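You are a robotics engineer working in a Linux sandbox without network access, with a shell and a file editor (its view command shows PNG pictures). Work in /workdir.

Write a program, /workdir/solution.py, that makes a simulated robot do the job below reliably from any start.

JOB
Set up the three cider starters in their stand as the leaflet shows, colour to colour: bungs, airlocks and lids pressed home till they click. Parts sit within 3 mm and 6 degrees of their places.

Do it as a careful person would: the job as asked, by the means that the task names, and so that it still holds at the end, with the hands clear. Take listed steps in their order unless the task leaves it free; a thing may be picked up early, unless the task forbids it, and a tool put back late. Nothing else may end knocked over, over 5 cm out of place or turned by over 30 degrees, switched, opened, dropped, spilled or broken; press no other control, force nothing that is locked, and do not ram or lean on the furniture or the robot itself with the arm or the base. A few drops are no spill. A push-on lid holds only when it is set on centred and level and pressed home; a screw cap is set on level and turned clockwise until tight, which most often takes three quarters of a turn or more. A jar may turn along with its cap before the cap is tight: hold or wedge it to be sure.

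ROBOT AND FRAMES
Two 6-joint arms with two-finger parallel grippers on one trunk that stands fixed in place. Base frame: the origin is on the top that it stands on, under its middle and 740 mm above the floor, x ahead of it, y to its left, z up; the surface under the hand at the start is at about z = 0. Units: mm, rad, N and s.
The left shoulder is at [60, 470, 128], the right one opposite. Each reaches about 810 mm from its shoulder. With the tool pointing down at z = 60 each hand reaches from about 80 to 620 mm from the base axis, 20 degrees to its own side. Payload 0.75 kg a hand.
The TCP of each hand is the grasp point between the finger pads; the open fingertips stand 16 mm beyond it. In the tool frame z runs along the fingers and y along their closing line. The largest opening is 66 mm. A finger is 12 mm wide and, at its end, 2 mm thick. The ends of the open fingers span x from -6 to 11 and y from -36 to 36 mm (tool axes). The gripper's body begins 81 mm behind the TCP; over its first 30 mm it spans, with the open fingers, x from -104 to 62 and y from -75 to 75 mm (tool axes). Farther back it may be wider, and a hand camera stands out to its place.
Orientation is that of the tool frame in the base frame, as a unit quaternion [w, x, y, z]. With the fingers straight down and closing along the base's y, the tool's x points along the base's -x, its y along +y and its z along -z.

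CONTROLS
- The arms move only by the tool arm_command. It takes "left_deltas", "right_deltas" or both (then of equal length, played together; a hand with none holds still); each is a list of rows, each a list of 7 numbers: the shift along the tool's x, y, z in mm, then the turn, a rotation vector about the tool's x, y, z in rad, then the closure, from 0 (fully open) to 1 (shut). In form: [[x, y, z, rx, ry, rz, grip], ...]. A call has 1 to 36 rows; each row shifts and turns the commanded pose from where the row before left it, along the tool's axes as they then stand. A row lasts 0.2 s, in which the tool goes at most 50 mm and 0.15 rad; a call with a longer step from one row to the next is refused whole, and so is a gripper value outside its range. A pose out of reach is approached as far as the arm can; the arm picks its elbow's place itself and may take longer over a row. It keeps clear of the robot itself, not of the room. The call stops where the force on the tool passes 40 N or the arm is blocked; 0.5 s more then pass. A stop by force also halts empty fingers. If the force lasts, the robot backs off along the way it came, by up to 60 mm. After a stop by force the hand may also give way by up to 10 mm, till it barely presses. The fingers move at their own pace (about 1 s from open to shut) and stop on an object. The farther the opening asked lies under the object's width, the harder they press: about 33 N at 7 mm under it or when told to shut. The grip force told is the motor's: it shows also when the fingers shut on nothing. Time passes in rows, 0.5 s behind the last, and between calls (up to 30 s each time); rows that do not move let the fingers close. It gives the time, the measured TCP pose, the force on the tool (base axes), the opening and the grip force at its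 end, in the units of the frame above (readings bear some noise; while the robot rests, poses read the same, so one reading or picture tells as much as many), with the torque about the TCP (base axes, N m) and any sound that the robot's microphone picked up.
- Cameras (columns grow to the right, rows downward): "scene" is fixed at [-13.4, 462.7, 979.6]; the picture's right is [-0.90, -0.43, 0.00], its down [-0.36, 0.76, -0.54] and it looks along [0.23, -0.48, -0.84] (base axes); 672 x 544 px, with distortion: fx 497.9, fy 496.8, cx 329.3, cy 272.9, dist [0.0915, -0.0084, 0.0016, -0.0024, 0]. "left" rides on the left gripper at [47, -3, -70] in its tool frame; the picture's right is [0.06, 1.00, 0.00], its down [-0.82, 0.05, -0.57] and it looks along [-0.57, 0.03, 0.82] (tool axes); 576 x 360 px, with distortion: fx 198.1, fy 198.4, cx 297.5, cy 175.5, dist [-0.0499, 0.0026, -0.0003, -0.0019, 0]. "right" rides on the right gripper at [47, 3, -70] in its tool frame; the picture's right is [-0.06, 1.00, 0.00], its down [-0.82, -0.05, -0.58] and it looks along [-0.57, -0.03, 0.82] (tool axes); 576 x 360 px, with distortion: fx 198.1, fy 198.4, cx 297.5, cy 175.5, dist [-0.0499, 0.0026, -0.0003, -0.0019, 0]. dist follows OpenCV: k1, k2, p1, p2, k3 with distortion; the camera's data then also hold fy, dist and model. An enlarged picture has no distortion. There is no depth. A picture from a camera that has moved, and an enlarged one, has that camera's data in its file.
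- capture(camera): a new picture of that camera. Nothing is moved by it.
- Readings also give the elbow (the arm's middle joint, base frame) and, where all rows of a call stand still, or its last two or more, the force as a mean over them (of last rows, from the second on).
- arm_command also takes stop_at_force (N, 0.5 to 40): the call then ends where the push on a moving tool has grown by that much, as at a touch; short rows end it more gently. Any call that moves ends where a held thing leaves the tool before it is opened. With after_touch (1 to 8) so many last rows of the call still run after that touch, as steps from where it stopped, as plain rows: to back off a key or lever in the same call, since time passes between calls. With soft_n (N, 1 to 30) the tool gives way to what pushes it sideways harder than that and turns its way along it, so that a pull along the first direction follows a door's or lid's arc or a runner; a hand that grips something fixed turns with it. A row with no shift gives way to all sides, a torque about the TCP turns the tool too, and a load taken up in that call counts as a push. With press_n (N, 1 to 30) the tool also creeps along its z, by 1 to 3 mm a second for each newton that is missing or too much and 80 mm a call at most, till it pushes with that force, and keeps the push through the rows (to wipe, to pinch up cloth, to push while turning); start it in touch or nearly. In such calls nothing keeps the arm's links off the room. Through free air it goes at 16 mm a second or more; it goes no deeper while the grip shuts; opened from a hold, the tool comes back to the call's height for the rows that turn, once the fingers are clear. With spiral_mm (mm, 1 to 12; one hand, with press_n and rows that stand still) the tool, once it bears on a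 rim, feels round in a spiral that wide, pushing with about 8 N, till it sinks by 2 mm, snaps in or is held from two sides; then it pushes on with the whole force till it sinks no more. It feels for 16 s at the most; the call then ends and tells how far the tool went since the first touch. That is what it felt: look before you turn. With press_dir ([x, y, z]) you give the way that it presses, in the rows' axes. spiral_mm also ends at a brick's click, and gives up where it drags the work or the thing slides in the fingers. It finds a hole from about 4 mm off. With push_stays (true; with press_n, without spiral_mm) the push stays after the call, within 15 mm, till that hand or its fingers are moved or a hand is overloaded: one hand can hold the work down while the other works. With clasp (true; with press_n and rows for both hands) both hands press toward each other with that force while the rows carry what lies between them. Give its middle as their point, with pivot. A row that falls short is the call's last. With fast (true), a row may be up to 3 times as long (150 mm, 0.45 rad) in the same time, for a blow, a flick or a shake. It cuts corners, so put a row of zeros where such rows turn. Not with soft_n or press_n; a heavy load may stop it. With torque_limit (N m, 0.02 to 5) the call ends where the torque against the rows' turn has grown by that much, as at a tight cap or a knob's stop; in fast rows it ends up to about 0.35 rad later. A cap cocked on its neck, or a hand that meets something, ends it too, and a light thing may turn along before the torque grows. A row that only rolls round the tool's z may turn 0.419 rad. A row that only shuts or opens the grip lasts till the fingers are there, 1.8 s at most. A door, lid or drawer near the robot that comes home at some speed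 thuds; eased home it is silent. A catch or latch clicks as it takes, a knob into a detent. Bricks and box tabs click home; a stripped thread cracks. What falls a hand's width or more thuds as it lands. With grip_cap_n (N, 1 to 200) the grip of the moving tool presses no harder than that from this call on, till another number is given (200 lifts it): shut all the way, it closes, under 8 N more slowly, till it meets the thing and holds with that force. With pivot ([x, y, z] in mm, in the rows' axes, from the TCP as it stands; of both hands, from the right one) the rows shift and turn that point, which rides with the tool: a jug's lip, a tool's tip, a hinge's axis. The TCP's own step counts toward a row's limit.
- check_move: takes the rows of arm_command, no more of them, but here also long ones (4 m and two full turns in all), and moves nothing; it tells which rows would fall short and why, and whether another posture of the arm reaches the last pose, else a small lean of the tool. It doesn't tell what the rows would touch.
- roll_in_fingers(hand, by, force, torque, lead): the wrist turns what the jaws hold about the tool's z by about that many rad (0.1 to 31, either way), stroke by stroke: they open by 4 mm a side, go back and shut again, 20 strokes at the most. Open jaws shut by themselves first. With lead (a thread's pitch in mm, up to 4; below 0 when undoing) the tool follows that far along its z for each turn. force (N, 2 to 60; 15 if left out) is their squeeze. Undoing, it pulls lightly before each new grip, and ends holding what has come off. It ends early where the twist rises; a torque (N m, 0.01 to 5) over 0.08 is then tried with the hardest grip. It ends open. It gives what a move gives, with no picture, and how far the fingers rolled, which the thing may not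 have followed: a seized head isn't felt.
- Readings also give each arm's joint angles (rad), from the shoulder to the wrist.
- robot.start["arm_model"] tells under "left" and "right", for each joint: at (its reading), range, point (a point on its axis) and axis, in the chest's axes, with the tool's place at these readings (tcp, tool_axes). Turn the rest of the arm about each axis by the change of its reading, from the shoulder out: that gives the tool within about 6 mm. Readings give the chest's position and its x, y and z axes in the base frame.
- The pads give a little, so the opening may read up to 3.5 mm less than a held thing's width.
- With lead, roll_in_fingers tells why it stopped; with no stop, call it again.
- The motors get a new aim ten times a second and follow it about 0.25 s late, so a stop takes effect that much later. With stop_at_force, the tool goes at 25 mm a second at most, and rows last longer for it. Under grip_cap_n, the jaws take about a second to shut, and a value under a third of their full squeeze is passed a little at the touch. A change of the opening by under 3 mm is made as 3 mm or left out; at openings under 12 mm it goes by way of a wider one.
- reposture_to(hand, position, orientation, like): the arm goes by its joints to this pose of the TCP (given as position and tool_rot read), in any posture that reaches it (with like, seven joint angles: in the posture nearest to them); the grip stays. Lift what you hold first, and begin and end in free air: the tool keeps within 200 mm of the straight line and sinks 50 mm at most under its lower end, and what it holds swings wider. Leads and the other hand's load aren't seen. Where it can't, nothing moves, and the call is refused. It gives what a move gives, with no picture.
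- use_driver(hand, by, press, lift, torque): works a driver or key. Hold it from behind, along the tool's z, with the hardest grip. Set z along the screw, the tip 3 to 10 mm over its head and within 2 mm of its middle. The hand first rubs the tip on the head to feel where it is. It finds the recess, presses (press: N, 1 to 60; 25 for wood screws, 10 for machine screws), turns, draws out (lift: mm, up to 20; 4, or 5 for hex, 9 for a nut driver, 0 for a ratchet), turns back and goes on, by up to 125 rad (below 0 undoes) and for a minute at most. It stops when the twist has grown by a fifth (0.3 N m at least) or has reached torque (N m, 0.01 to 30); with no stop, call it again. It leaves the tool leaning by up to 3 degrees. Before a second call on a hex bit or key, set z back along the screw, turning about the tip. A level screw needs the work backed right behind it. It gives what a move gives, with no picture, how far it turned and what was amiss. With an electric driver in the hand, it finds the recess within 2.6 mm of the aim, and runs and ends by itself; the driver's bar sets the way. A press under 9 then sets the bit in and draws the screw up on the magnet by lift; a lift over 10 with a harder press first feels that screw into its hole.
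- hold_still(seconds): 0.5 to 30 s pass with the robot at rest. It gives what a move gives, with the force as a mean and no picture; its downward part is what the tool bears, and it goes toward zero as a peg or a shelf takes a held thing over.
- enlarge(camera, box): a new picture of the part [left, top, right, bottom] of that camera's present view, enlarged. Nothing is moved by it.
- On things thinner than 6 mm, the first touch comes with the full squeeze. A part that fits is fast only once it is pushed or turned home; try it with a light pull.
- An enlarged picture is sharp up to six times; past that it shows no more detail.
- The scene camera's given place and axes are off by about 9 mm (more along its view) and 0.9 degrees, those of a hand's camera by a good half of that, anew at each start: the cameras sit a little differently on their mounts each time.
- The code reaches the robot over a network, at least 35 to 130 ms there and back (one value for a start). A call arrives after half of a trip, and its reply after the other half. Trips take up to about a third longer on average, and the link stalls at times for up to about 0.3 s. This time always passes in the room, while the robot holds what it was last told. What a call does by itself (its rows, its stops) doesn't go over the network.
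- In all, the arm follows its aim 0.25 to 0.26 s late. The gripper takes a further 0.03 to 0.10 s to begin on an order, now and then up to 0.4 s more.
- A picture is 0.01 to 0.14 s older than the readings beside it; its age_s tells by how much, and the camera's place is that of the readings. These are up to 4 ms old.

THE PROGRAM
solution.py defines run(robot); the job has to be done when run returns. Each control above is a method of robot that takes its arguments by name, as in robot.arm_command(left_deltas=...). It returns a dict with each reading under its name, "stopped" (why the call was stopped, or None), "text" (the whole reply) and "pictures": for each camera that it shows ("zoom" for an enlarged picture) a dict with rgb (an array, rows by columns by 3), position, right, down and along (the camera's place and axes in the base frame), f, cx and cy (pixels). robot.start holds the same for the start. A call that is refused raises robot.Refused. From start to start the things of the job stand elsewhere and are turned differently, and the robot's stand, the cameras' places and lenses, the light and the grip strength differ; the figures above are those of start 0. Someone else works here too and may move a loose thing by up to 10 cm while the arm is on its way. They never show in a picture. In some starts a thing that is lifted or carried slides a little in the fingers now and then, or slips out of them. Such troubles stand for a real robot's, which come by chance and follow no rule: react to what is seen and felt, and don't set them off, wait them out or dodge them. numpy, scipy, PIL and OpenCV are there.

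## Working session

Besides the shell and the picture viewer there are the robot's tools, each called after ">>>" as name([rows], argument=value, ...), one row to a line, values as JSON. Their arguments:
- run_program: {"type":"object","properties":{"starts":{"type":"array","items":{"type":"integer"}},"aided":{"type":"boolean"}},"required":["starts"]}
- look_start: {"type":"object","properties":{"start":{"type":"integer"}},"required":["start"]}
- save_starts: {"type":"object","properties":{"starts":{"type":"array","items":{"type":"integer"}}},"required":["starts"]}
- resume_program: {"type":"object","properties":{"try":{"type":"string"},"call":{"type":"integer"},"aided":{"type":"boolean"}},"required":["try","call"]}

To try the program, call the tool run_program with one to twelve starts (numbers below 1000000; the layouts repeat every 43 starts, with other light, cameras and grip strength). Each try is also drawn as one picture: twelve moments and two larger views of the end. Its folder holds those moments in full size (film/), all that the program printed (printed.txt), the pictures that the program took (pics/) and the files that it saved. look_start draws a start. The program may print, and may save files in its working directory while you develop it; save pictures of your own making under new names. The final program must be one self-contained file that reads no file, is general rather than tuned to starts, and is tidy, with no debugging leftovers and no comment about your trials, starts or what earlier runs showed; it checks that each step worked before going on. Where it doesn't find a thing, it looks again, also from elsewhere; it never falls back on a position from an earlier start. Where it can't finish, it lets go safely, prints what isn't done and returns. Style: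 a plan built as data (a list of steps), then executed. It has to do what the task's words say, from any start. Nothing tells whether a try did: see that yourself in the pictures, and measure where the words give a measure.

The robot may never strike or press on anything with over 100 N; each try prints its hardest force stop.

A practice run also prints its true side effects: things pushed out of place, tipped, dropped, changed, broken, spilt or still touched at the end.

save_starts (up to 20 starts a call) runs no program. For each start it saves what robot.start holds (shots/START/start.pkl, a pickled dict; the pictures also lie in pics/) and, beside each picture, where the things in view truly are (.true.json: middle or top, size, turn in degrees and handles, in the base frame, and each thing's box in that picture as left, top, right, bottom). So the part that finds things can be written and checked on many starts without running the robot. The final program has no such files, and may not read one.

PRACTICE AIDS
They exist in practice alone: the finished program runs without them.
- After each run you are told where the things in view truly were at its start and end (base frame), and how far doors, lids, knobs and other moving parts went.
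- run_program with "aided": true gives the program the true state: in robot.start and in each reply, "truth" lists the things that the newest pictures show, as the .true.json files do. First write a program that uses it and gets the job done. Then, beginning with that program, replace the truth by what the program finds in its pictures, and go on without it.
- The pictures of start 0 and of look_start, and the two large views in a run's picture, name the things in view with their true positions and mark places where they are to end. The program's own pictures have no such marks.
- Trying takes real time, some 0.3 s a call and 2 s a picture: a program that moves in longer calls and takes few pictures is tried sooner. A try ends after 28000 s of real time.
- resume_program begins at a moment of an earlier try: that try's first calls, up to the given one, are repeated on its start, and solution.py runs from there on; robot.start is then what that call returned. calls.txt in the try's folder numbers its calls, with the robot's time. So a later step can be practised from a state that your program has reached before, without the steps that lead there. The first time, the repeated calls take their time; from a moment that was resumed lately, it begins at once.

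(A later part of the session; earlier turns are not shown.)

View /tmp/m.png

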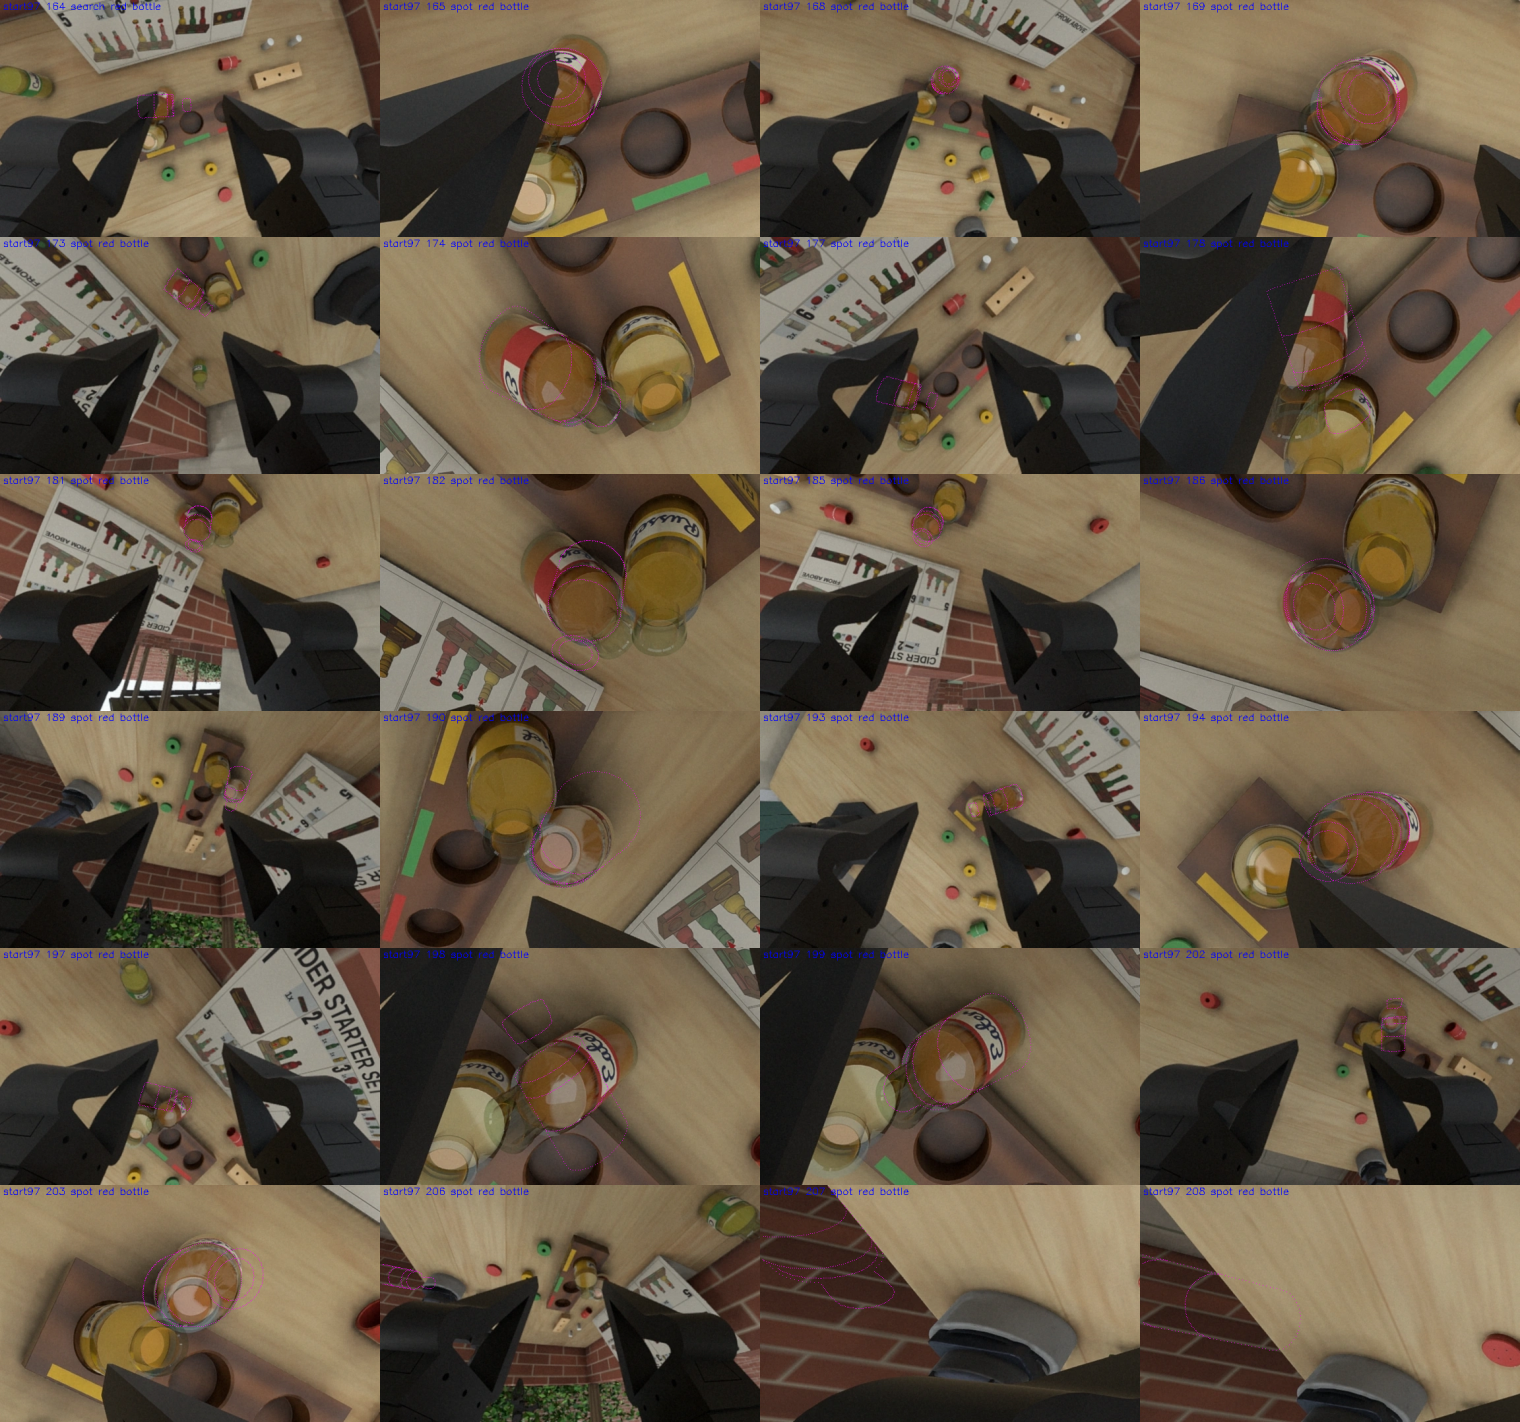

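```bash
cd /workdir && cat src/20_vision.py
```

```text
# ------------------------------------------------------------------ shapes

def rings(*profile):
    """Points on circles about z, given as (radius, height)."""
    t = np.linspace(0, 2 * np.pi, 48, endpoint=False)
    return np.vstack([np.c_[r * np.cos(t), r * np.sin(t), np.full(len(t), z)] for r, z in profile])


@dataclass
class Edge:
    """A feature to look for: a convex body's outline, or with `inner` a line that has that point inside."""
    points: np.ndarray
    ink: str = "own"
    inner: np.ndarray = None
    seen_from: str = None      # "side", "above" or "below", if the body hides the line from elsewhere

    def moved(self, shift=0, scale=1):
        inner = None if self.inner is None else self.inner * scale + shift
        return replace(self, points=self.points * scale + shift, inner=inner)


def rim(radius, z, seen_from=None):
    points = rings((radius, z))
    return Edge(np.r_[points, points[:1]], "any", np.array([0, 0, z]), seen_from)


def finger_edges(opening):
    line = np.array([[14.9, 17.6, -20], [7.7, 1.5, 16], [7.7, 0, 16], [-2.3, 0, 16], [-15.2, 3.6, -20]])
    line = line + Y * opening / 2
    return [Edge(line * [1, s, 1], "dark", (line[0] + line[4]) * [0.5, 0.5 * s, 0.5]) for s in (1, -1)]


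SOCKETS = {"yellow": -95.0, "green": 0.0, "red": 95.0}
OUTLINES = {
    "stand": [Edge(grid([-150, 150], [-48, 48], [-16, 16]), "wood")]
    + [Edge(grid([x - 35, x + 35], [-46, -35], [16.2]), colour) for colour, x in SOCKETS.items()],
    "bottle": [Edge(rings((26, -57), (26, 16.5)), "any"), Edge(rings((28.2, -25), (28.2, 5)), "any"),
               rim(28.2, -25, "side"), rim(28.2, 4.5, "side"), rim(26, 16.5, "side")],
    "bung": [Edge(rings((16.5, -1.2), (16.5, 11.8), (15.3, 13))), Edge(rings((10.3, -13.2), (11.7, -10), (11.7, -1.2))),
             rim(4.4, 11.8, "above")],
    "airlock": [Edge(rings((16.8, -13.1), (16.8, 33))), Edge(rings((2.9, -33), (4, -30), (4, -13.1)))],
    "bell": [Edge(rings((10.9, -16.9), (10.9, 16), (9.8, 16.9))), rim(8.6, -16.9, "below")],
    "lid": [Edge(rings((20.5, -5.5), (20.5, 4.5), (19.5, 5.5))), rim(17.5, -5.5, "below")],
}
CLOSE_UPS = dict(OUTLINES, **{
    "stand": OUTLINES["stand"] + [rim(31, 16).moved([x, 4, 0]) for x in SOCKETS.values()],
    "bottle": [Edge(rings((28, -25), (28, 19)), "any"), rim(12, 60), rim(17, 61)] + OUTLINES["bottle"][2:],
})
LYING_BOTTLE = [Edge(rings((28, -61), (28, 19)), "any"), Edge(rings((15.5, 43), (17, 53), (17, 61)), "any"),
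                *OUTLINES["bottle"][2:]]
# What shows of a starter, by its topmost part, over its foot on the table.
COLUMN = Edge(rings((16.5, 130), (16.8, 144), (16.8, 190)))
STARTERS = {
    "bottle": [edge.moved(FITTINGS["bottle"].height * Z) for edge in CLOSE_UPS["bottle"]],
    "bung": [OUTLINES["bung"][0].moved(FITTINGS["bung"].height * Z), rim(4.4, 142.8, "above")],
    "airlock": [COLUMN, rim(14.3, 190), rim(16.8, 190, "side")],
    "bell": [COLUMN, rim(14.3, 190), rim(16.8, 190, "side")],
    "lid": [COLUMN, OUTLINES["lid"][0].moved(FITTINGS["lid"].height * Z)],
}
# How things can rest on the table, as (degrees of tilt, height of the middle); the usual way comes first.
RESTS = {
    "stand": [(0, 16)], "holder": [(0, 13)], "leaflet": [(0, 0)],
    "bottle": [(0, 61), (90, 28)],
    "bung": [(0, 13), (90, 16.5), (180, 13), (63, 15.2)],
    "airlock": [(90, 17), (180, 33)],
    "bell": [(0, 17), (90, 11), (180, 17)],
    "lid": [(0, 5.5), (90, 20.5), (180, 5.5)],
}
# The cells of the table, and what the fixtures look like from above: their height, probes (ink, weight,
# points), the yaws to try and the score that they have to reach.
TABLE = (span(-160, 840), span(-900, 900))
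PATTERNS = {
    "stand": (32, [*((colour, 0.25, grid(span(x - 30, x + 30), [-42, -39])) for colour, x in SOCKETS.items()),
                   ("wood", 0.25, grid(span(-140, 140, 8), [-28, 40])),
                   ("wood", -0.25, grid(span(-140, 140, 8), [-66, 66]))], span(0, 357, 3), 0.55),
    "holder": (26, [("level", 1, grid(span(-80, 80), [-17, -13, 13, 17])),
                    ("level", -0.8, grid(span(-80, 80), [-27, 27])),
                    ("level", 0.6, grid([-80, -72, -28, 28, 72, 80], span(-12, 12))),
                    ("level", -0.2, grid([-90, 90], span(-16, 16))),
                    ("level", -0.6, grid([-55, 0, 55], [0]))], span(0, 175, 5), 0.5),
    "leaflet": (0, [("white", 1, grid([6, 14], span(-200, 200, 8))),
                    ("white", -1, grid([-6, -14], span(-200, 200, 8))),
                    ("table", 0.5, grid([-14, 14], [-230, -220, 220, 230])),
                    ("table", 0.5, grid([-14], span(-200, 200, 8)))], span(-40, 40, 2), 0.9),
}
LEAFLET_LEAN = 0.33


def close_up(kind, pose):
    return LYING_BOTTLE if kind == "bottle" and tilt(pose) > 0.8 else CLOSE_UPS[kind]


# ------------------------------------------------------------------ vision

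class View:
    """One picture, its camera's pose, and how strongly each pixel shows each colour ("ink")."""

    def __init__(self, picture, light=None):
        self.rgb = np.asarray(picture["rgb"])
        self.size = np.array(self.rgb.shape[1::-1])
        axes = np.c_[picture["right"], picture["down"], picture["along"]]
        self.pose = frame(picture["position"], Rotation.from_matrix(axes).as_matrix())
        self.focal = np.array([picture["f"], picture.get("fy", picture["f"])])
        self.middle = np.array([picture["cx"], picture["cy"]])
        self.distortion = picture.get("dist", [0] * 5)
        self.enlarged = not any(self.distortion)
        self.lenient = False   # whether any contrast may stand in for a faint colour
        self.light = self.table_light() if light is None else light
        self.ink = self.inks()

    def shades(self):
        smooth = cv2.GaussianBlur(self.rgb.astype(np.float32), (0, 0), 0.8) + 4
        red, green, blue = np.moveaxis(smooth, 2, 0)
        return np.log(red / green), np.log(blue / green), green

    def table_light(self):
        """The table's tint and brightness, against which all colours are judged."""
        a, b, level = self.shades()
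        table = (a > 0) & (a < 0.3) & (b < -0.15) & (b > -0.5) & (level > 0.55 * np.percentile(level, 85))
        table |= table.sum() < 500
        return np.array([np.median(c[table]) for c in (a, b, level)], np.float32)

    def inks(self):
        a, b, level = self.shades()
        a, b, level = a - self.light[0], b - self.light[1], level / self.light[2]
        ink = {
            "red": ramp(a, 0.2, 0.5) * ramp(b, -0.2, 0) * ramp(level * np.exp(a), 0.22, 0.4),
            "green": ramp(-a, 0.2, 0.4) * ramp(-b, -0.2, -0.05),
            "yellow": ramp(-b, 0.12, 0.36) * ramp(-abs(a - 0.06), -0.3, -0.15),
            "white": ramp(b, 0.05, 0.17) * ramp(level, 0.4, 0.6) * ramp(-abs(a + 0.1), -0.25, -0.15),
            "wood": ramp(-level, -0.75, -0.55) * ramp(a, -0.05, 0.05),
            "table": ramp(-abs(a), -0.14, -0.08) * ramp(-abs(b), -0.16, -0.09) * ramp(level, 0.4, 0.55),
        }
        ink["level"] = ramp(level / cv2.GaussianBlur(level, (0, 0), 12), 0.6, 1.4)
        ink["juice"] = np.maximum.reduce([ramp(-b, 0.1, 0.3), ink["red"], ink["green"]])
        ink["dark"] = ramp(-level, -0.65, -0.42) * (1 - ink["juice"]) * ramp(-a, -0.2, -0.08)
        dark = cv2.morphologyEx(np.uint8(ink["dark"] > 0.6), cv2.MORPH_OPEN, np.ones((5, 5)))
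        _, labels = cv2.connectedComponents(dark)
        fingers = np.isin(labels, np.r_[labels[-1], labels[:, 0], labels[:, -1]]) & (labels > 0)
        ink["blocked"] = cv2.dilate(np.uint8(fingers), np.ones((7, 7)))
        return {name: (value * 255.0).astype(np.uint8) for name, value in ink.items()}

    def distort(self, flat):
        k1, k2, p1, p2, _ = self.distortion
        x, y = flat[..., 0], flat[..., 1]
        r = np.minimum(x * x + y * y, 6)
        skewed = np.stack([2 * p1 * x * y + p2 * (r + 2 * x * x), p1 * (r + 2 * y * y) + 2 * p2 * x * y], -1)
        return flat * (1 + k1 * r + k2 * r * r)[..., None] + skewed

    def local(self, points):
        return (points - origin(self.pose)) @ self.pose[:3, :3]

    def project(self, points):
        local = self.local(points)
        flat = np.clip(local[..., :2] / np.maximum(local[..., 2:], 1e-3), -4, 4)
        return self.distort(flat) * self.focal + self.middle

    def ground(self, pixel, z):
        """Where the ray through a pixel meets the height z; None if it does not go down."""
        flat = seen = (np.asarray(pixel) - self.middle) / self.focal
        for _ in range(8):
            flat = flat + seen - self.distort(flat)
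        ray = unit(self.pose[:3, :3] @ np.r_[flat, 1])
        return origin(self.pose) + ray * (z - self.pose[2, 3]) / ray[2] if ray[2] < -0.2 else None

    def sample(self, image, pixels):
        flat = pixels.reshape(-1, 2).astype(np.float32)
        padded = np.resize(flat, (len(flat) // 1024 + 1, 1024, 2))
        values = cv2.remap(image, padded, None, cv2.INTER_LINEAR, borderMode=cv2.BORDER_REPLICATE)
        return values.reshape(-1, *image.shape[2:])[:len(flat)].reshape(pixels.shape[:-1] + image.shape[2:]) / 255.0

    def inside(self, pixels):
        return ((pixels > 3) & (pixels < self.size - 4)).all(-1)

    def sees(self, pixels):
        return self.inside(pixels) & (self.sample(self.ink["blocked"], pixels) < 0.5)

    def hull(self, edge, pose):
        """The corners of a convex body's outline; None if it reaches behind the camera."""
        local = self.local(place(pose, edge.points))
        if local[:, 2].min() < 8:
            return None
        flat = (local[:, :2] / local[:, 2:] * 500).astype(np.float32)
        return edge.points[cv2.convexHull(flat, returnPoints=False)[:, 0]]

    def contour(self, edges, colour, pose):
        """Points along a shape's edges: (ink, points in the shape's frame, pixels, outward normals)."""
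        found = []
        hulls = [None if e.inner is not None else self.hull(e, pose) for e in edges]
        for edge, hull in zip(edges, hulls):
            if edge.inner is None and hull is None:
                continue
            line = edge.points if hull is None else np.r_[hull, hull[:1]]
            local = self.local(place(pose, line))
            depth = np.maximum(local[:, 2:], 8)
            run = np.r_[0, np.cumsum(norm(np.diff(local[:, :2] / depth, axis=0)))] * self.focal[0]
            count = int(np.clip(run[-1] / 2.5, 12, 140))
            at = (np.arange(count) + 0.5) * run[-1] / count
            k = np.clip(np.searchsorted(run, at) - 1, 0, len(line) - 2)
            share = ((at - run[k]) / np.maximum(run[k + 1] - run[k], 1e-9))[:, None]
            share = share * depth[k] / (share * depth[k] + (1 - share) * depth[k + 1])
            points = line[k] + share * (line[k + 1] - line[k])
            pixels = self.project(place(pose, points))
            along = unit(self.project(place(pose, points + 0.05 * unit(line[k + 1] - line[k]))) - pixels)
            normals = along[:, ::-1] * [1, -1]
            keep = self.inside(pixels)
            if hull is None:
                outward = self.project(place(pose, points + 0.01 * (points - edge.inner))) - pixels
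                normals = normals * np.sign((normals * outward).sum(1))[:, None]
                if edge.seen_from:
                    sight = unit(place(inverse(pose), origin(self.pose)[None]) - points)
                    keep &= {"side": (unit(points - edge.inner) * sight).sum(1) > 0.02,
                             "above": sight[:, 2] > 0.45, "below": sight[:, 2] < -0.45}[edge.seen_from]
            for other, body in zip(edges, hulls):
                if hull is not None and body is not None and other is not edge and other.ink == edge.ink:
                    polygon = self.project(place(pose, body)).astype(np.float32)
                    keep &= [cv2.pointPolygonTest(polygon, tuple(p), True) < -1.0 for p in pixels]
            found.append((colour if edge.ink == "own" else edge.ink, points, pixels, normals, keep))
        return found

    def step(self, ink, pixels, normals, width=2.0):
        """How much the ink falls off across the given contour points."""
        def fall(image):
            return self.sample(image, pixels - normals * width) - self.sample(image, pixels + normals * width)

        if ink == "any":
            return np.minimum(norm(fall(self.rgb)) * 1000 / self.light[2], 1)
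        if self.lenient and ink in COLOURS + ("white",):
            return np.maximum(fall(self.ink[ink]), self.step("any", pixels, normals, width) / 2)
        return fall(self.ink[ink])

    def nearest_edges(self, ink, pixels, normals, reach):
        """The offsets along the normals to the edges in the picture, and which of them are clear."""
        offsets = np.arange(-reach, reach + 0.1, 0.5)
        across = normals[:, None]
        line = pixels[:, None] + across * offsets[:, None]
        strength = sum(self.step(ink, line, across, width) for width in (1.0, 2.0)) / 2
        best = np.argmax(strength * (1 - 0.4 * (offsets / reach) ** 2), 1)
        offset = offsets[best]
        for _ in range(2):
            line = pixels[:, None] + across * (offset[:, None] + span(-3, 3, 0.5))[..., None]
            colours = self.sample(self.rgb, line)
            outer = colours[:, -3:].mean(1, keepdims=True)
            contrast = colours[:, :3].mean(1, keepdims=True) - outer
            share = np.clip(((colours - outer) * contrast).sum(2) / ((contrast ** 2).sum(2) + 1e-9), 0, 1)
            offset = offset + np.clip((share.sum(1) - 6.5) / 2, -1, 1)
        return offset, (strength.max(1) > 0.25) & (norm(contrast[:, 0]) * 255 > 0.07 * self.light[2])

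    def trace(self, edges, colour, pose, reach):
        """Matches a shape's contour: (points, pixels found, normals, points in sight, points in all)."""
        parts, in_sight, total = [np.zeros((0, 7))], 0, 0
        for ink, points, pixels, normals, keep in self.contour(edges, colour, pose):
            total += (keep | ~self.inside(pixels)).sum()
            if ink != "dark":
                keep = keep & self.sees(pixels)
            if keep.any():
                points, pixels, normals = points[keep], pixels[keep], normals[keep]
                offset, clear = self.nearest_edges(ink, pixels, normals, reach)
                parts.append(np.c_[points, pixels + normals * offset[:, None], normals][clear])
                in_sight += keep.sum()
        return (*np.split(np.vstack(parts), [3, 5], axis=1), in_sight, total)

    def silhouette(self, edges, pose):
        mask = np.zeros(self.rgb.shape[:2], np.uint8)
        for hull in (self.hull(e, pose) for e in edges if e.inner is None):
            if hull is not None:
                cv2.fillPoly(mask, [np.round(self.project(place(pose, hull)) * 8).astype(np.int32)], 1, shift=3)
        return mask > 0

    def block(self, edges, pose):
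        """Marks what a shape hides as out of sight."""
        self.ink["blocked"] |= 255 * cv2.dilate(np.uint8(self.silhouette(edges, pose)), np.ones((9, 9)))


@dataclass
class Fit:
    """A fitted pose; `support` is the share of the contour in sight that lies on edges in the picture."""
    pose: np.ndarray
    support: float = 0.0
    in_sight: float = 0.0
    merit: float = 0.0         # contour points on edges, less those that are not
    information: np.ndarray = None
    pull: np.ndarray = None


def fit_shape(views, edges, colour, guess, spread, reaches=(5, 3, 2), start=None):
    """Moves a shape from `guess`, which is good to `spread` (shift, turn), onto its edges in the views.

    In pictures that are not enlarged, blur may swell the shape by a fraction of a pixel."""
    prior = np.diag(1 / np.r_[spread, 1e-3 if any(view.enlarged for view in views) else 0.3] ** 2)
    pose, swell = guess if start is None else start, 0.0
    for reach in reaches:
        traces = [view.trace(edges, colour, pose, reach) for view in views]
        if sum(len(t[0]) for t in traces) < 8:
            return Fit(guess, in_sight=sum(t[3] for t in traces) / max(sum(t[4] for t in traces), 1))
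        for _ in range(2):
            steps = np.r_[np.zeros((1, 6)), np.diag([0.01] * 3 + [1e-4] * 3)]
            poses = nudge(pose, steps[:, :3], steps[:, 3:])
            misses = np.hstack([((view.project(place(poses, points)) - pixels) * normals).sum(-1)
                                for view, (points, pixels, normals, _, _) in zip(views, traces)])
            slope = np.c_[(misses[1:] - misses[0]).T / steps[1:].sum(1), np.ones(misses.shape[1])]
            miss = misses[0] + swell
            weight = 1 / (1 + (miss / (0.3 * reach)) ** 2) / 0.5 ** 2
            information, pull = slope.T @ (slope * weight[:, None]), slope.T @ (weight * miss)
            change = -np.linalg.solve(information + prior, pull + prior @ np.r_[gap(guess, pose), swell])
            pose, swell = nudge(pose, change[:3], change[3:6]), swell + change[6]
    pull = pull + information @ change
    pull[6] += prior[6, 6] * swell
    coupling = information[:6, 6] / (information[6, 6] + prior[6, 6])
    tolerance = np.clip(0.4 * norm(slope[:, :3]), 1.2, 3)
    in_sight, matched = sum(t[3] for t in traces), (abs(miss + slope @ change) < tolerance).sum()
    return Fit(pose, matched / in_sight, in_sight / sum(t[4] for t in traces), 2 * matched - in_sight,
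               information[:6, :6] - np.outer(coupling, information[6, :6]), pull[:6] - coupling * pull[6])


def best_shift(views, edges, colour, pose, shifts, width=2.0):
    """The pose, moved by that one of the shifts which puts most of the contour on edges."""
    score = np.zeros(len(shifts))
    for view in views:
        for ink, points, _, normals, keep in view.contour(edges, colour, pose):
            keep[1::2] = False
            if keep.any():
                pixels = view.project(place(pose, points[keep]) + shifts[:, None])
                score += (view.step(ink, pixels, normals[keep], width) * view.inside(pixels)).sum(1)
    return nudge(pose, shifts[np.argmax(score)])


def shifts_within(reach, step):
    return grid(span(-reach, reach, step), span(-reach, reach, step), [0])


def rest_poses(rests, yaws=12):
    """The poses over the origin in which a part rests in these ways."""
    return [frame(z * Z, rot(yaw * Z) @ rot(np.radians(degrees) * Y)) for degrees, z in rests
            for yaw in np.arange(yaws if 0 < degrees < 180 else 1) * 2 * np.pi / yaws]


def patches(view, ink):
    """The patches of an ink that could lie on the table nearby, as (mask, middle, place, area in mm2)."""
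    mask = cv2.morphologyEx(np.uint8(ink > 110), cv2.MORPH_CLOSE, np.ones((3, 3)))
    count, labels, stats, middles = cv2.connectedComponentsWithStats(mask)
    for k in range(1, count):
        spot = view.ground(middles[k], 15)
        if spot is not None and stats[k, 4] >= 50 and norm(local := view.local(spot)) < 620:
            yield np.uint8(labels == k), middles[k], spot, stats[k, 4] * local[2] ** 3 / norm(local) / view.focal.prod()


def blobs(view, colour):
    """The patches of one colour that could be a small part that lies free: (mask, middle)."""
    for mask, middle, _, area in patches(view, view.ink[colour]):
        if 220 < area < 2900:
            outline = cv2.findContours(mask, cv2.RETR_EXTERNAL, cv2.CHAIN_APPROX_SIMPLE)[0]
            blob = cv2.drawContours(np.zeros_like(mask), outline, -1, 1, -1)
            around = cv2.dilate(blob, np.ones((13, 13))) > cv2.dilate(blob, np.ones((7, 7)))
            if np.mean(np.maximum(view.ink["table"], view.ink["wood"])[around]) > 130:
                yield blob > 0, middle


def overlap(view, blob, kind, pose):
    shape = view.silhouette(OUTLINES[kind], pose)
    return (shape & blob).sum() / max((shape | blob).sum(), 1)


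def recognise(view, colour, blob, middle, doubt):
    """The kind of part that matches a blob best, as (overlap, kind, fit); the camera's pose is good to `doubt`."""
    best = (0, None, None)
    for kind in ("bell",) if colour == "white" else ("bung", "airlock", "lid"):
        guesses = [nudge(pose, view.ground(middle, pose[2, 3]) * [1, 1, 0]) for pose in rest_poses(RESTS[kind][:1])]
        scores = [overlap(view, blob, kind, pose) for pose in guesses]
        for k in np.argsort(scores)[::-1][:3]:
            if scores[k] > max(0.5, max(scores) - 0.1):
                spread = [10, 10, doubt[0], doubt[1], doubt[1], 0.3]
                fit = fit_shape([view], OUTLINES[kind], colour, guesses[k], spread, (4, 3, 2))
                score = overlap(view, blob, kind, fit.pose) * fit.support
                if score > best[0]:
                    best = (score, kind, fit)
    return best


def small_parts(view, doubt=(1.5, 0.01)):
    """The small parts that lie free in a view, as (score, kind, colour, fit)."""
    for colour in COLOURS + ("white",):
        for blob, middle in blobs(view, colour):
            score, kind, fit = recognise(view, colour, blob, middle, doubt)
            if kind and fit.in_sight > 0.6:
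                yield score, kind, colour, fit


def likely_rests(view, kind, colour, pixel):
    """The likeliest poses of a part that rests in any way near a pixel."""
    fits, large = [], kind == "bottle"
    for pose in rest_poses(RESTS[kind], 24 if large else 12):
        edges, guess = close_up(kind, pose), nudge(pose, view.ground(pixel, pose[2, 3]) * [1, 1, 0])
        guess = best_shift([view], edges, colour, guess, shifts_within(32 if large else 8, 2))
        fits.append(fit_shape([view], edges, colour, guess, [5, 5, 0.5, 0.01, 0.01, 0.2], (4, 3, 2)))
    return [fit.pose for fit in sorted(fits, key=lambda fit: -fit.merit)[:5]]


def banded(view, pose, colour):
    """Whether a bottle at this pose shows a band of this colour; None if it is seen too much from its top to tell."""
    if abs(unit(origin(view.pose) - origin(pose)) @ axis(pose)) > 0.85:
        return None
    band = place(pose, rings((28, -19), (28, -10), (28, -1)))
    middles = place(pose, rings((0, -19), (0, -10), (0, -1)))
    pixels = view.project(band[(unit(band - middles) * unit(origin(view.pose) - band)).sum(1) > 0.2])
    own, white = (view.sample(view.ink[ink], pixels).sum() / max(len(pixels), 1) for ink in (colour, "white"))
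    return own > 0.15 and own + white > 0.5


def bell_showing(view, foot):
    """How white the place of a starter's bell looks; None if the view does not reach down there."""
    points = place(foot, rings((2, 182), (5, 182)))
    pixels = view.project(points)
    seen = view.sees(pixels) & (unit(origin(view.pose) - points)[:, 2] > 0.7)
    return view.sample(view.ink["white"], pixels)[seen].mean() if seen.mean() > 0.3 else None


def facing(views, pose):
    """The views that have a place in sight."""
    spot = origin(pose)
    return [view for view in views
            if view.local(spot)[2] > 0 and norm(view.local(spot)) < 620 and view.sees(view.project(spot[None]))[0]]


def top_view(views, inks, z):
    """The inks at height z over the cells of TABLE, as the views that see a cell best show them."""
    points = grid(*TABLE, [z])
    total, weights = np.zeros((len(points), len(inks))), np.full(len(points), 1e-3)
    for view in views:
        local = view.local(points)
        near = np.flatnonzero((local[:, 2] > 0.45 * norm(local)) & (norm(local) < 750))
        pixels = view.project(points[near])
        weight = view.sees(pixels) * (300 / norm(local[near])) ** 4
        total[near] += np.stack([view.sample(view.ink[name], pixels) * weight for name in inks], -1)
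        weights[near] += weight
    return dict(zip(inks, np.float32(total / weights[:, None]).T.reshape(-1, len(TABLE[0]), len(TABLE[1]))))


def match(views, z, probes, yaws, needed):
    """The pose at which a flat pattern fits best; None if it fits nowhere."""
    maps = top_view(views, list(dict.fromkeys(ink for ink, _, _ in probes)), z)
    cell, best = TABLE[0][1] - TABLE[0][0], (needed, None)
    for yaw in np.radians(yaws):
        score = 0
        for ink, weight, points in probes:
            cells = np.round(points @ rot(yaw * Z)[:2, :2].T / cell).astype(int)
            half = abs(cells).max()
            kernel = np.zeros((2 * half + 1,) * 2, np.float32)
            np.add.at(kernel, tuple((cells + half).T), weight / len(points))
            score = score + cv2.filter2D(maps[ink], -1, kernel, borderType=cv2.BORDER_CONSTANT)
        i, j = np.unravel_index(np.argmax(score), score.shape)
        if score[i, j] > best[0]:
            best = (score[i, j], frame([TABLE[0][i], TABLE[1][j], 0], rot(yaw * Z)))
    return best[1]


def bottle_votes(views, cells):
    """For upright bottles standing on the cells: how well the views agree, and the band's red and green."""
    votes, weights = np.zeros((len(cells), 3)), np.full(len(cells), 0.7)
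    for view in views:
        towards = origin(view.pose) - cells - 50 * Z
        local = -towards @ view.pose[:3, :3]
        near = np.flatnonzero((local[:, 2] > 0.45 * norm(local)) & (norm(local) < 650) & (unit(towards)[:, 2] < 0.92))
        facing = np.arctan2(towards[near, 1], towards[near, 0])[:, None]

        def probe(ink, radius, angles, heights):
            a, z = grid(angles, heights).T
            ring = np.stack([radius * np.cos(facing + a), radius * np.sin(facing + a), z + 0 * facing], -1)
            return view.sample(view.ink[ink], view.project(cells[near, None] + ring))

        seen = view.sees(view.project(cells[near] + 76 * Z)) & view.sees(view.project(cells[near] + 20 * Z))
        weights[near] += seen
        juicy = seen & (probe("juice", 18, [0, 2, 4], [76]).max(1) > 0.2)
        near, facing = near[juicy], facing[juicy]
        if len(near):
            red, green, yellow, white = (probe(ink, 28, span(-1.2, 1.2, 0.3), [42, 51, 60])
                                         for ink in ("red", "green", "yellow", "white"))
            band = np.minimum(red + green + yellow + white, 1).mean(1)
            band *= 0.3 + 0.7 * ramp((red + green + white).mean(1), 0.02, 0.15)
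            top = probe("yellow", 20, span(0, 6, 0.8), [76]).mean(1)
            foot = probe("juice", 25, [-0.9, 0, 0.9], [12, 26]).mean(1)
            foot -= probe("juice", 36, [-1.5, 0, 1.5], [-2]).mean(1) / 2
            score = band * top * (0.4 + 0.6 * foot) * (1 - probe("juice", 35, [-1.5, 1.5], [25, 50, 75]).mean(1)) ** 2
            votes[near] += score[:, None] * np.c_[np.ones(len(near)), red.mean(1), green.mean(1)]
    return votes[:, 0] / weights, votes[:, 1:] / (votes[:, :1] + 1e-6)


def bottles(views):
    """The bottles that stand in the views, as (score, colour, pose), the surest first."""
    cells = grid(*TABLE, [0])
    votes, bands = bottle_votes(views, cells)
    found = []
    while votes.max() > 0.04 and len(found) < 10:
        k = np.argmax(votes)
        pose = frame(cells[k] + 61 * Z)
        seen = facing(views, pose)
        pose = best_shift(seen, OUTLINES["bottle"], None, pose, shifts_within(12, 2), 1.5)
        fit = fit_shape(seen, OUTLINES["bottle"], None, pose, [5, 5, 0.1, 1e-3, 1e-3, 1e-3], (3, 2, 2))
        colour = COLOURS[np.argmax([0.025, bands[k, 1], bands[k, 0]])]
        found.append((2 * min(votes[k], 0.2) + fit.support, colour, fit.pose))
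        votes[norm(cells - cells[k]) < 45] = 0
    return sorted((f for f in found if f[0] > 0.7), key=lambda f: -f[0])
```

```bash
cd /workdir && cat src/30_kin.py src/50_calib.py src/60_room.py; cat dev/lib.py | head -80
```

```text
# -------------------------------------------------------------- kinematics

class Chain:
    """One arm's six joints: pan, shoulder, elbow, roll, wrist and tool roll."""

    JOINTS = [0, 1, 3, 4, 5, 6]
    TOOL = np.array([[0, 0, 1.0], [0, 1, 0], [-1, 0, 0]])

    def __init__(self, model, chest):
        points, at = np.array(model["point"]), model["at"]
        side = np.sign(model["axis"][0][2])
        self.signs = np.array([side, 1, 1, side, 1, side])
        self.limits = np.array(model["range"])[self.JOINTS]
        self.shoulder = points[1] + chest
        upper = points[3] - points[1]
        self.lengths = norm(np.array([upper, points[5] - points[3], model["tcp"] - points[5]]))
        self.bend = np.arctan2(upper @ heading(side * at[0]), upper[2]) - at[1]

    def angles(self, readings):
        return np.array(readings)[self.JOINTS] * self.signs

    def links(self, q):
        """The tool's pose, and each joint's axis and a point on it."""
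        q = np.asarray(q)
        turn = lambda about, angle: rot(np.multiply.outer(angle, about))
        pan = turn(Z, q[..., 0])
        fore = pan @ turn(Y, q[..., 1] + q[..., 2] - np.pi / 2)
        hand = fore @ turn(X, q[..., 3]) @ turn(Y, q[..., 4])
        elbow = self.shoulder + self.lengths[0] * (pan @ turn(Y, q[..., 1] + self.bend))[..., 2]
        wrist = elbow + self.lengths[1] * fore[..., 0]
        pose = frame(wrist + self.lengths[2] * hand[..., 0], hand @ turn(X, q[..., 5]) @ self.TOOL)
        shoulder = np.broadcast_to(self.shoulder, elbow.shape)
        axes = np.stack([pan[..., 2], pan[..., 1], pan[..., 1], fore[..., 0], hand[..., 1], hand[..., 0]], -2)
        return pose, axes, np.stack([shoulder, shoulder, elbow, wrist, wrist, wrist], -2)

    def pose(self, q):
        return self.links(q)[0]

    def jacobian(self, q):
        pose, axes, points = self.links(q)
        return np.swapaxes(np.concatenate([np.cross(axes, origin(pose)[..., None, :] - points), axes], -1), -1, -2)

    def solve(self, pose, flipped=False):
        """The joint angles for tool poses, with the elbow up; NaN where out of reach."""
        upper, fore, tool = self.lengths
        wrist = origin(pose) - tool * axis(pose) - self.shoulder
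        pan, span = np.arctan2(wrist[..., 1], wrist[..., 0]), norm(wrist)
        with np.errstate(invalid="ignore"):
            at_shoulder = np.arccos((upper ** 2 + span ** 2 - fore ** 2) / (2 * upper * span))
            at_elbow = np.arccos((upper ** 2 + fore ** 2 - span ** 2) / (2 * upper * fore))
        lift = np.arccos(wrist[..., 2] / span) - at_shoulder - self.bend
        elbow = np.pi - at_elbow + self.bend
        forearm = rot(np.multiply.outer(pan, Z)) @ rot(np.multiply.outer(np.nan_to_num(lift + elbow) - np.pi / 2, Y))
        rest = np.swapaxes(forearm, -1, -2) @ pose[..., :3, :3] @ self.TOOL.T
        s = np.where(flipped, -1, 1)
        return np.stack([pan, lift, elbow, np.arctan2(s * rest[..., 1, 0], -s * rest[..., 2, 0]),
                         s * np.arccos(np.clip(rest[..., 0, 0], -1, 1)),
                         np.arctan2(s * rest[..., 0, 1], s * rest[..., 0, 2])], -1)

    def room(self, q):
        """How far the joints are from their stops and from the stretched elbow."""
        low = np.maximum(self.limits[:, 0], [-9, -9, self.bend + 0.1, -9, -9, -9])
        return np.nan_to_num(np.minimum(q - low, self.limits[:, 1] - q).min(-1), nan=-1)



# ------------------------------------------------------------- calibration

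@dataclass(eq=False)
class Landmark:
    """Something that stood still while it was seen: its pose, first guess and the spread of that guess."""
    pose: np.ndarray
    spread: np.ndarray
    round: bool = True

    def __post_init__(self):
        self.guess = self.pose


class Sighting:
    """What one fit says about a landmark's pose in the camera's frame."""

    def __init__(self, view, landmark, fit, in_hand=False):
        self.arm, self.q = view.arm, view.q
        self.landmark, self.in_hand, self.error = landmark, in_hand, np.inf
        self.seen = inverse(view.pose) @ fit.pose
        turn = np.kron(np.eye(2), view.pose[:3, :3].T)
        information, pull = turn @ fit.information @ turn.T, turn @ fit.pull
        ray, noise = origin(self.seen), np.eye(6) * 0.01 ** 2 if in_hand else np.eye(6) * 0.04 ** 2
        noise[:3, :3] = np.eye(3) * (0.2 + 0.002 * norm(ray)) ** 2
        noise[:3, :3] += np.outer(ray, ray) * (0.004 + 4e-5 * norm(ray)) ** 2
        dull = np.linalg.inv(np.eye(6) + information @ noise)
        information = (dull @ information + information @ dull.T) / 2 + np.diag([1e-4] * 3 + [1] * 3)
        self.root = np.linalg.cholesky(information).T
        self.offset = np.linalg.solve(self.root.T, dull @ pull)

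    def miss(self, camera):
        """The weighted miss, and its slope by a shift and turn of the landmark."""
        now = inverse(camera) @ self.landmark.pose
        change = gap(self.seen, now)
        if self.landmark.round:
            change[3:] = swing(axis(self.seen), axis(now))
        return self.root @ change + self.offset, self.root @ np.kron(np.eye(2), camera[:3, :3].T)


def calibrate(arms, sightings, limits=(4, 3)):
    """Adjusts the arms' errors and the landmarks to the sightings; misses beyond a limit count little."""
    count = len(Arm.ERROR_SPREAD)
    landmarks = list(dict.fromkeys(s.landmark for s in sightings))
    column = {landmark: 2 * count + 6 * k for k, landmark in enumerate(landmarks)}
    spread = np.hstack([Arm.ERROR_SPREAD] * 2 + [landmark.spread for landmark in landmarks])
    probes = np.r_[np.zeros((1, count)), np.diag(Arm.ERROR_SPREAD * 1e-3)][:, None]
    for limit in limits:
        normal = np.diag(1 / spread ** 2)
        pull = normal @ np.hstack([arm.errors for arm in arms] + [gap(m.guess, m.pose) for m in landmarks])
        for index, arm in enumerate(arms):
            own = [s for s in sightings if s.arm is arm]
            if not own:
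                continue
            cameras = arm.camera_pose(np.array([s.q for s in own]), arm.errors + probes)
            cameras[:, [s.in_hand for s in own]] = arm.camera_in_hand(arm.errors + probes)
            turns = cameras[1:, :, :3, :3] @ np.swapaxes(cameras[0, :, :3, :3], -1, -2)
            turns = turns[..., [2, 0, 1], [1, 2, 0]] / (Arm.ERROR_SPREAD * 1e-3)[:, None, None]
            shifts = (origin(cameras[1:]) - origin(cameras[0])) / (Arm.ERROR_SPREAD * 1e-3)[:, None, None]
            for k, sighting in enumerate(own):
                miss, slope = sighting.miss(cameras[0, k])
                lever = origin(sighting.landmark.pose) - origin(cameras[0, k])
                slope = np.c_[-slope @ np.c_[shifts[:, k] + np.cross(turns[:, k], lever), turns[:, k]].T, slope]
                at = np.r_[index * count + np.arange(count), column[sighting.landmark] + np.arange(6)]
                sighting.error = norm(miss)
                weight = 1 / (1 + (sighting.error / limit) ** 2)
                normal[np.ix_(at, at)] += weight * slope.T @ slope
                pull[at] += weight * slope.T @ miss
        change = -spread * np.linalg.solve(normal * np.outer(spread, spread), pull * spread)
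        for index, arm in enumerate(arms):
            arm.errors = arm.errors + change[index * count:][:count]
        for landmark, k in column.items():
            landmark.pose = nudge(landmark.pose, change[k:k + 3], change[k + 3:k + 6])


# --------------------------------------------------------------- clearance

def balls(points, radius):
    return np.c_[points, np.full(len(points), radius)]


def finger_balls(opening):
    z = np.array([16, 9, 1, -9, -20, -33, -47, -61, -75])
    back, front, thick = (np.interp(-z, [-16, 20, 60], v) for v in ([-2.3, -15.2, -20], [7.7, 15, 20], [1.5, 17.6, 32]))
    ridges = (back, 0 * z), (front, 0 * z), (back, thick / 3), (front, thick), ((back + front) / 2, thick)
    points = np.vstack([np.c_[x, y + opening / 2, z] for x, y in ridges])
    return balls(np.r_[points, points * [1, -1, 1]], 0)


# The hand's body and camera, and the forearm and upper arm by their share of the link: balls with a margin.
HAND_BALLS = np.vstack([
    balls(grid([-17, 17], span(-66, 66, 22), [-94]), 17),
    balls(grid([48], [-9, 9], [-70, -90]), 19),
    balls(grid([-82, -55], [-12, 12], [-113, -130]), 26),
    balls(grid([-15, 15], [-15, 15], [-115, -140]), 30),
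    balls(grid([0], [0], [-170, -200]), 40),
])
# Solids of each kind: (half sizes of a box, or radius and half height of a cylinder; height of the middle).
SOLIDS = {
    "stand": [((150, 48, 16), 0)], "lost stand": [((250, 150, 16), 0)], "holder": [((85, 22, 13), 0)],
    "bottle": [((28, 44), -17), ((23, 4), 31), ((17, 13), 48)],
    "bung": [((16.5, 7), 6), ((11.7, 6), -7)], "airlock": [((17, 23), 10), ((4, 10), -23)],
    "bell": [((11, 17), 0)], "lid": [((20.5, 5.5), 0)],
    "mast": [((56, 40), 40), ((38, 600), 600)], "base": [((112, 10), 10), ((76, 50), 50), ((90, 45), 140)],
    "leaflet": [((3, 212, 145), 143)], "prop": [((60, 212, 60), 60)],
}


def surface(kind):
    """Points on a part's surface, in its own frame."""
    profile = [(radius, z + h) for (radius, half), z in SOLIDS[kind]
               for h in np.linspace(-half, half, 2 + int(half / 15))]
    return rings(*profile)[::4]


def bodies(kind):
    """The outlines of a thing's solids."""
    return [Edge(z * Z + (grid(*np.outer(size, [-1, 1])) if len(size) == 3 else rings((size[0], -size[1]), size)))
            for size, z in SOLIDS[kind]]


def distance(kind, pose, points):
    """The distance of points from a thing's surface; below zero inside."""
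    local, least = (points - origin(pose)) @ pose[:3, :3], np.inf
    for size, z in SOLIDS[kind]:
        flat = abs(local - z * Z)
        over = (flat if len(size) == 3 else np.stack([norm(flat[..., :2]), flat[..., 2]], -1)) - size
        least = np.minimum(least, norm(np.maximum(over, 0)) + np.minimum(over.max(-1), 0))
    return least


def arm_balls(arm, q, opening, errors=None):
    """Balls (x, y, z, radius) that cover an arm at the joint readings q."""
    pose = arm.true_pose(q, errors)
    elbow, wrist = np.moveaxis(arm.chain.links(q)[2][..., 2:4, None, :], -3, 0)
    share = np.linspace(0, 1, 7)[:, None]
    hand = np.vstack([finger_balls(opening), HAND_BALLS])
    points = np.concatenate([place(pose, hand[:, :3]), elbow + share * (wrist - elbow)], -2)
    return points, np.r_[hand[:, 3], [50] * len(share)]
import sys, pickle, glob, time, numpy as np, cv2
sys.path.insert(0,'/workdir/dev')
from mos import mosaic, write
for _f in sorted(glob.glob('/workdir/src/*.py')):
    exec(compile(open(_f).read(),_f,'exec'))
class FakeRobot:
    def __init__(s,start): s.start=start
def load(path):
    D=pickle.load(open(path,'rb')); robot=FakeRobot(D['start'])
    arms={h:Arm(robot,h) for h in HANDS}; views=[]
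    for e in D['log']:
        v=View(e['pic']); a=arms[e['cam']]
        v.arm,v.q,v.tag,v.opening=a,e['q'],e['tag'],e['w']; v.pose=a.camera_pose(v.q); views.append(v)
    return robot,arms,views
def inkpic(v):
    im=np.zeros(v.rgb.shape,np.float32)
    for n,c in dict(table=(70,60,40),wood=(120,60,0),dark=(0,0,90),white=(255,255,255),red=(255,0,0),green=(0,255,0),yellow=(255,255,0)).items():
        w=v.ink[n][...,None]/255.; im=im*(1-w)+w*np.array(c)
    return im.astype(np.uint8)
def truth_list(start):
    out=[]
    for t in start['truth']:
        n=t['name']; w=n.split()
        kind={'bottle stand':'stand','float bell':'bell','airlock holder':'holder','leaflet':'leaflet'}.get(n) or {'bottle':'bottle','bung':'bung','airlock':'airlock','lid':'lid'}[w[-1]]
        out.append((kind,w[0] if w[0] in COLOURS else ('white' if kind=='bell' else None),t))
    return out
def draw(im,v,edges,colour,pose,c=(255,0,255),S=1):
    for ink,pts,px,nr,keep in v.contour(edges,colour,pose):
        for p in px[keep]: cv2.circle(im,tuple(np.round((p+.5)*S-.5).astype(int)),0 if S==1 else 1,c,-1)
def load_cal(path):
    r,arms,V=load(path+'/log.pkl'); C=pickle.load(open(path+'/cal.pkl','rb'))
    for h,a in arms.items(): a.errors=C['errors'][h]
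    for v in V: v.pose=v.arm.camera_pose(v.q)
    return r,arms,V,C['G']
exec(open('/workdir/dev/rec.py').read())
class Replay:
    """plays back a recorded log"""
    class Refused(Exception): pass
        D=loadlog(path); s.start=D['start']; s.log=D['log']; s.i=0; s.D=D
    def __getattr__(s,name):
        def f(**k):
            if name=='arm_command':
                j=s.i
                while j<len(s.log)-1 and s.log[j]['name']==name: j+=1
                while s.log[j]['name']!=name: j-=1
                return s.log[j]['reply']
            while s.log[s.i]['name']!=name: s.i+=1
            s.i+=1; return s.log[s.i-1]['reply']
        return f
def logview(L,i,light=None):
    e=L[i]
    if e['name']=='enlarge' and light is None:
        k=max(k for k in range(i) if L[k]['name']=='capture'); light=View(list(L[k]['reply']['pictures'].values())[0]).light
    v=View(list(e['reply']['pictures'].values())[0],light); v.pose=e['pose']; return v
def loadlog(path):
    D=pickle.load(open(path+'/log.pkl','rb'))
    for e in D['log']:
        for p in e['reply'].get('pictures',{}).values():
            if 'jpg' in p: p['rgb']=cv2.imdecode(p.pop('jpg'),cv2.IMREAD_COLOR)
    return D
def cached(path):
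    C=pickle.load(open(path,'rb')); V=[View(p) for p in C['pics']]
    for v,p in zip(V,C['poses']): v.pose=p
    return V,[(k,c,place(inverse(C['G']),np.array([t['centre']],float))[0],t) for k,c,t in C['T']]
def wrap(a): return (a+np.pi)%(2*np.pi)-np.pi
```

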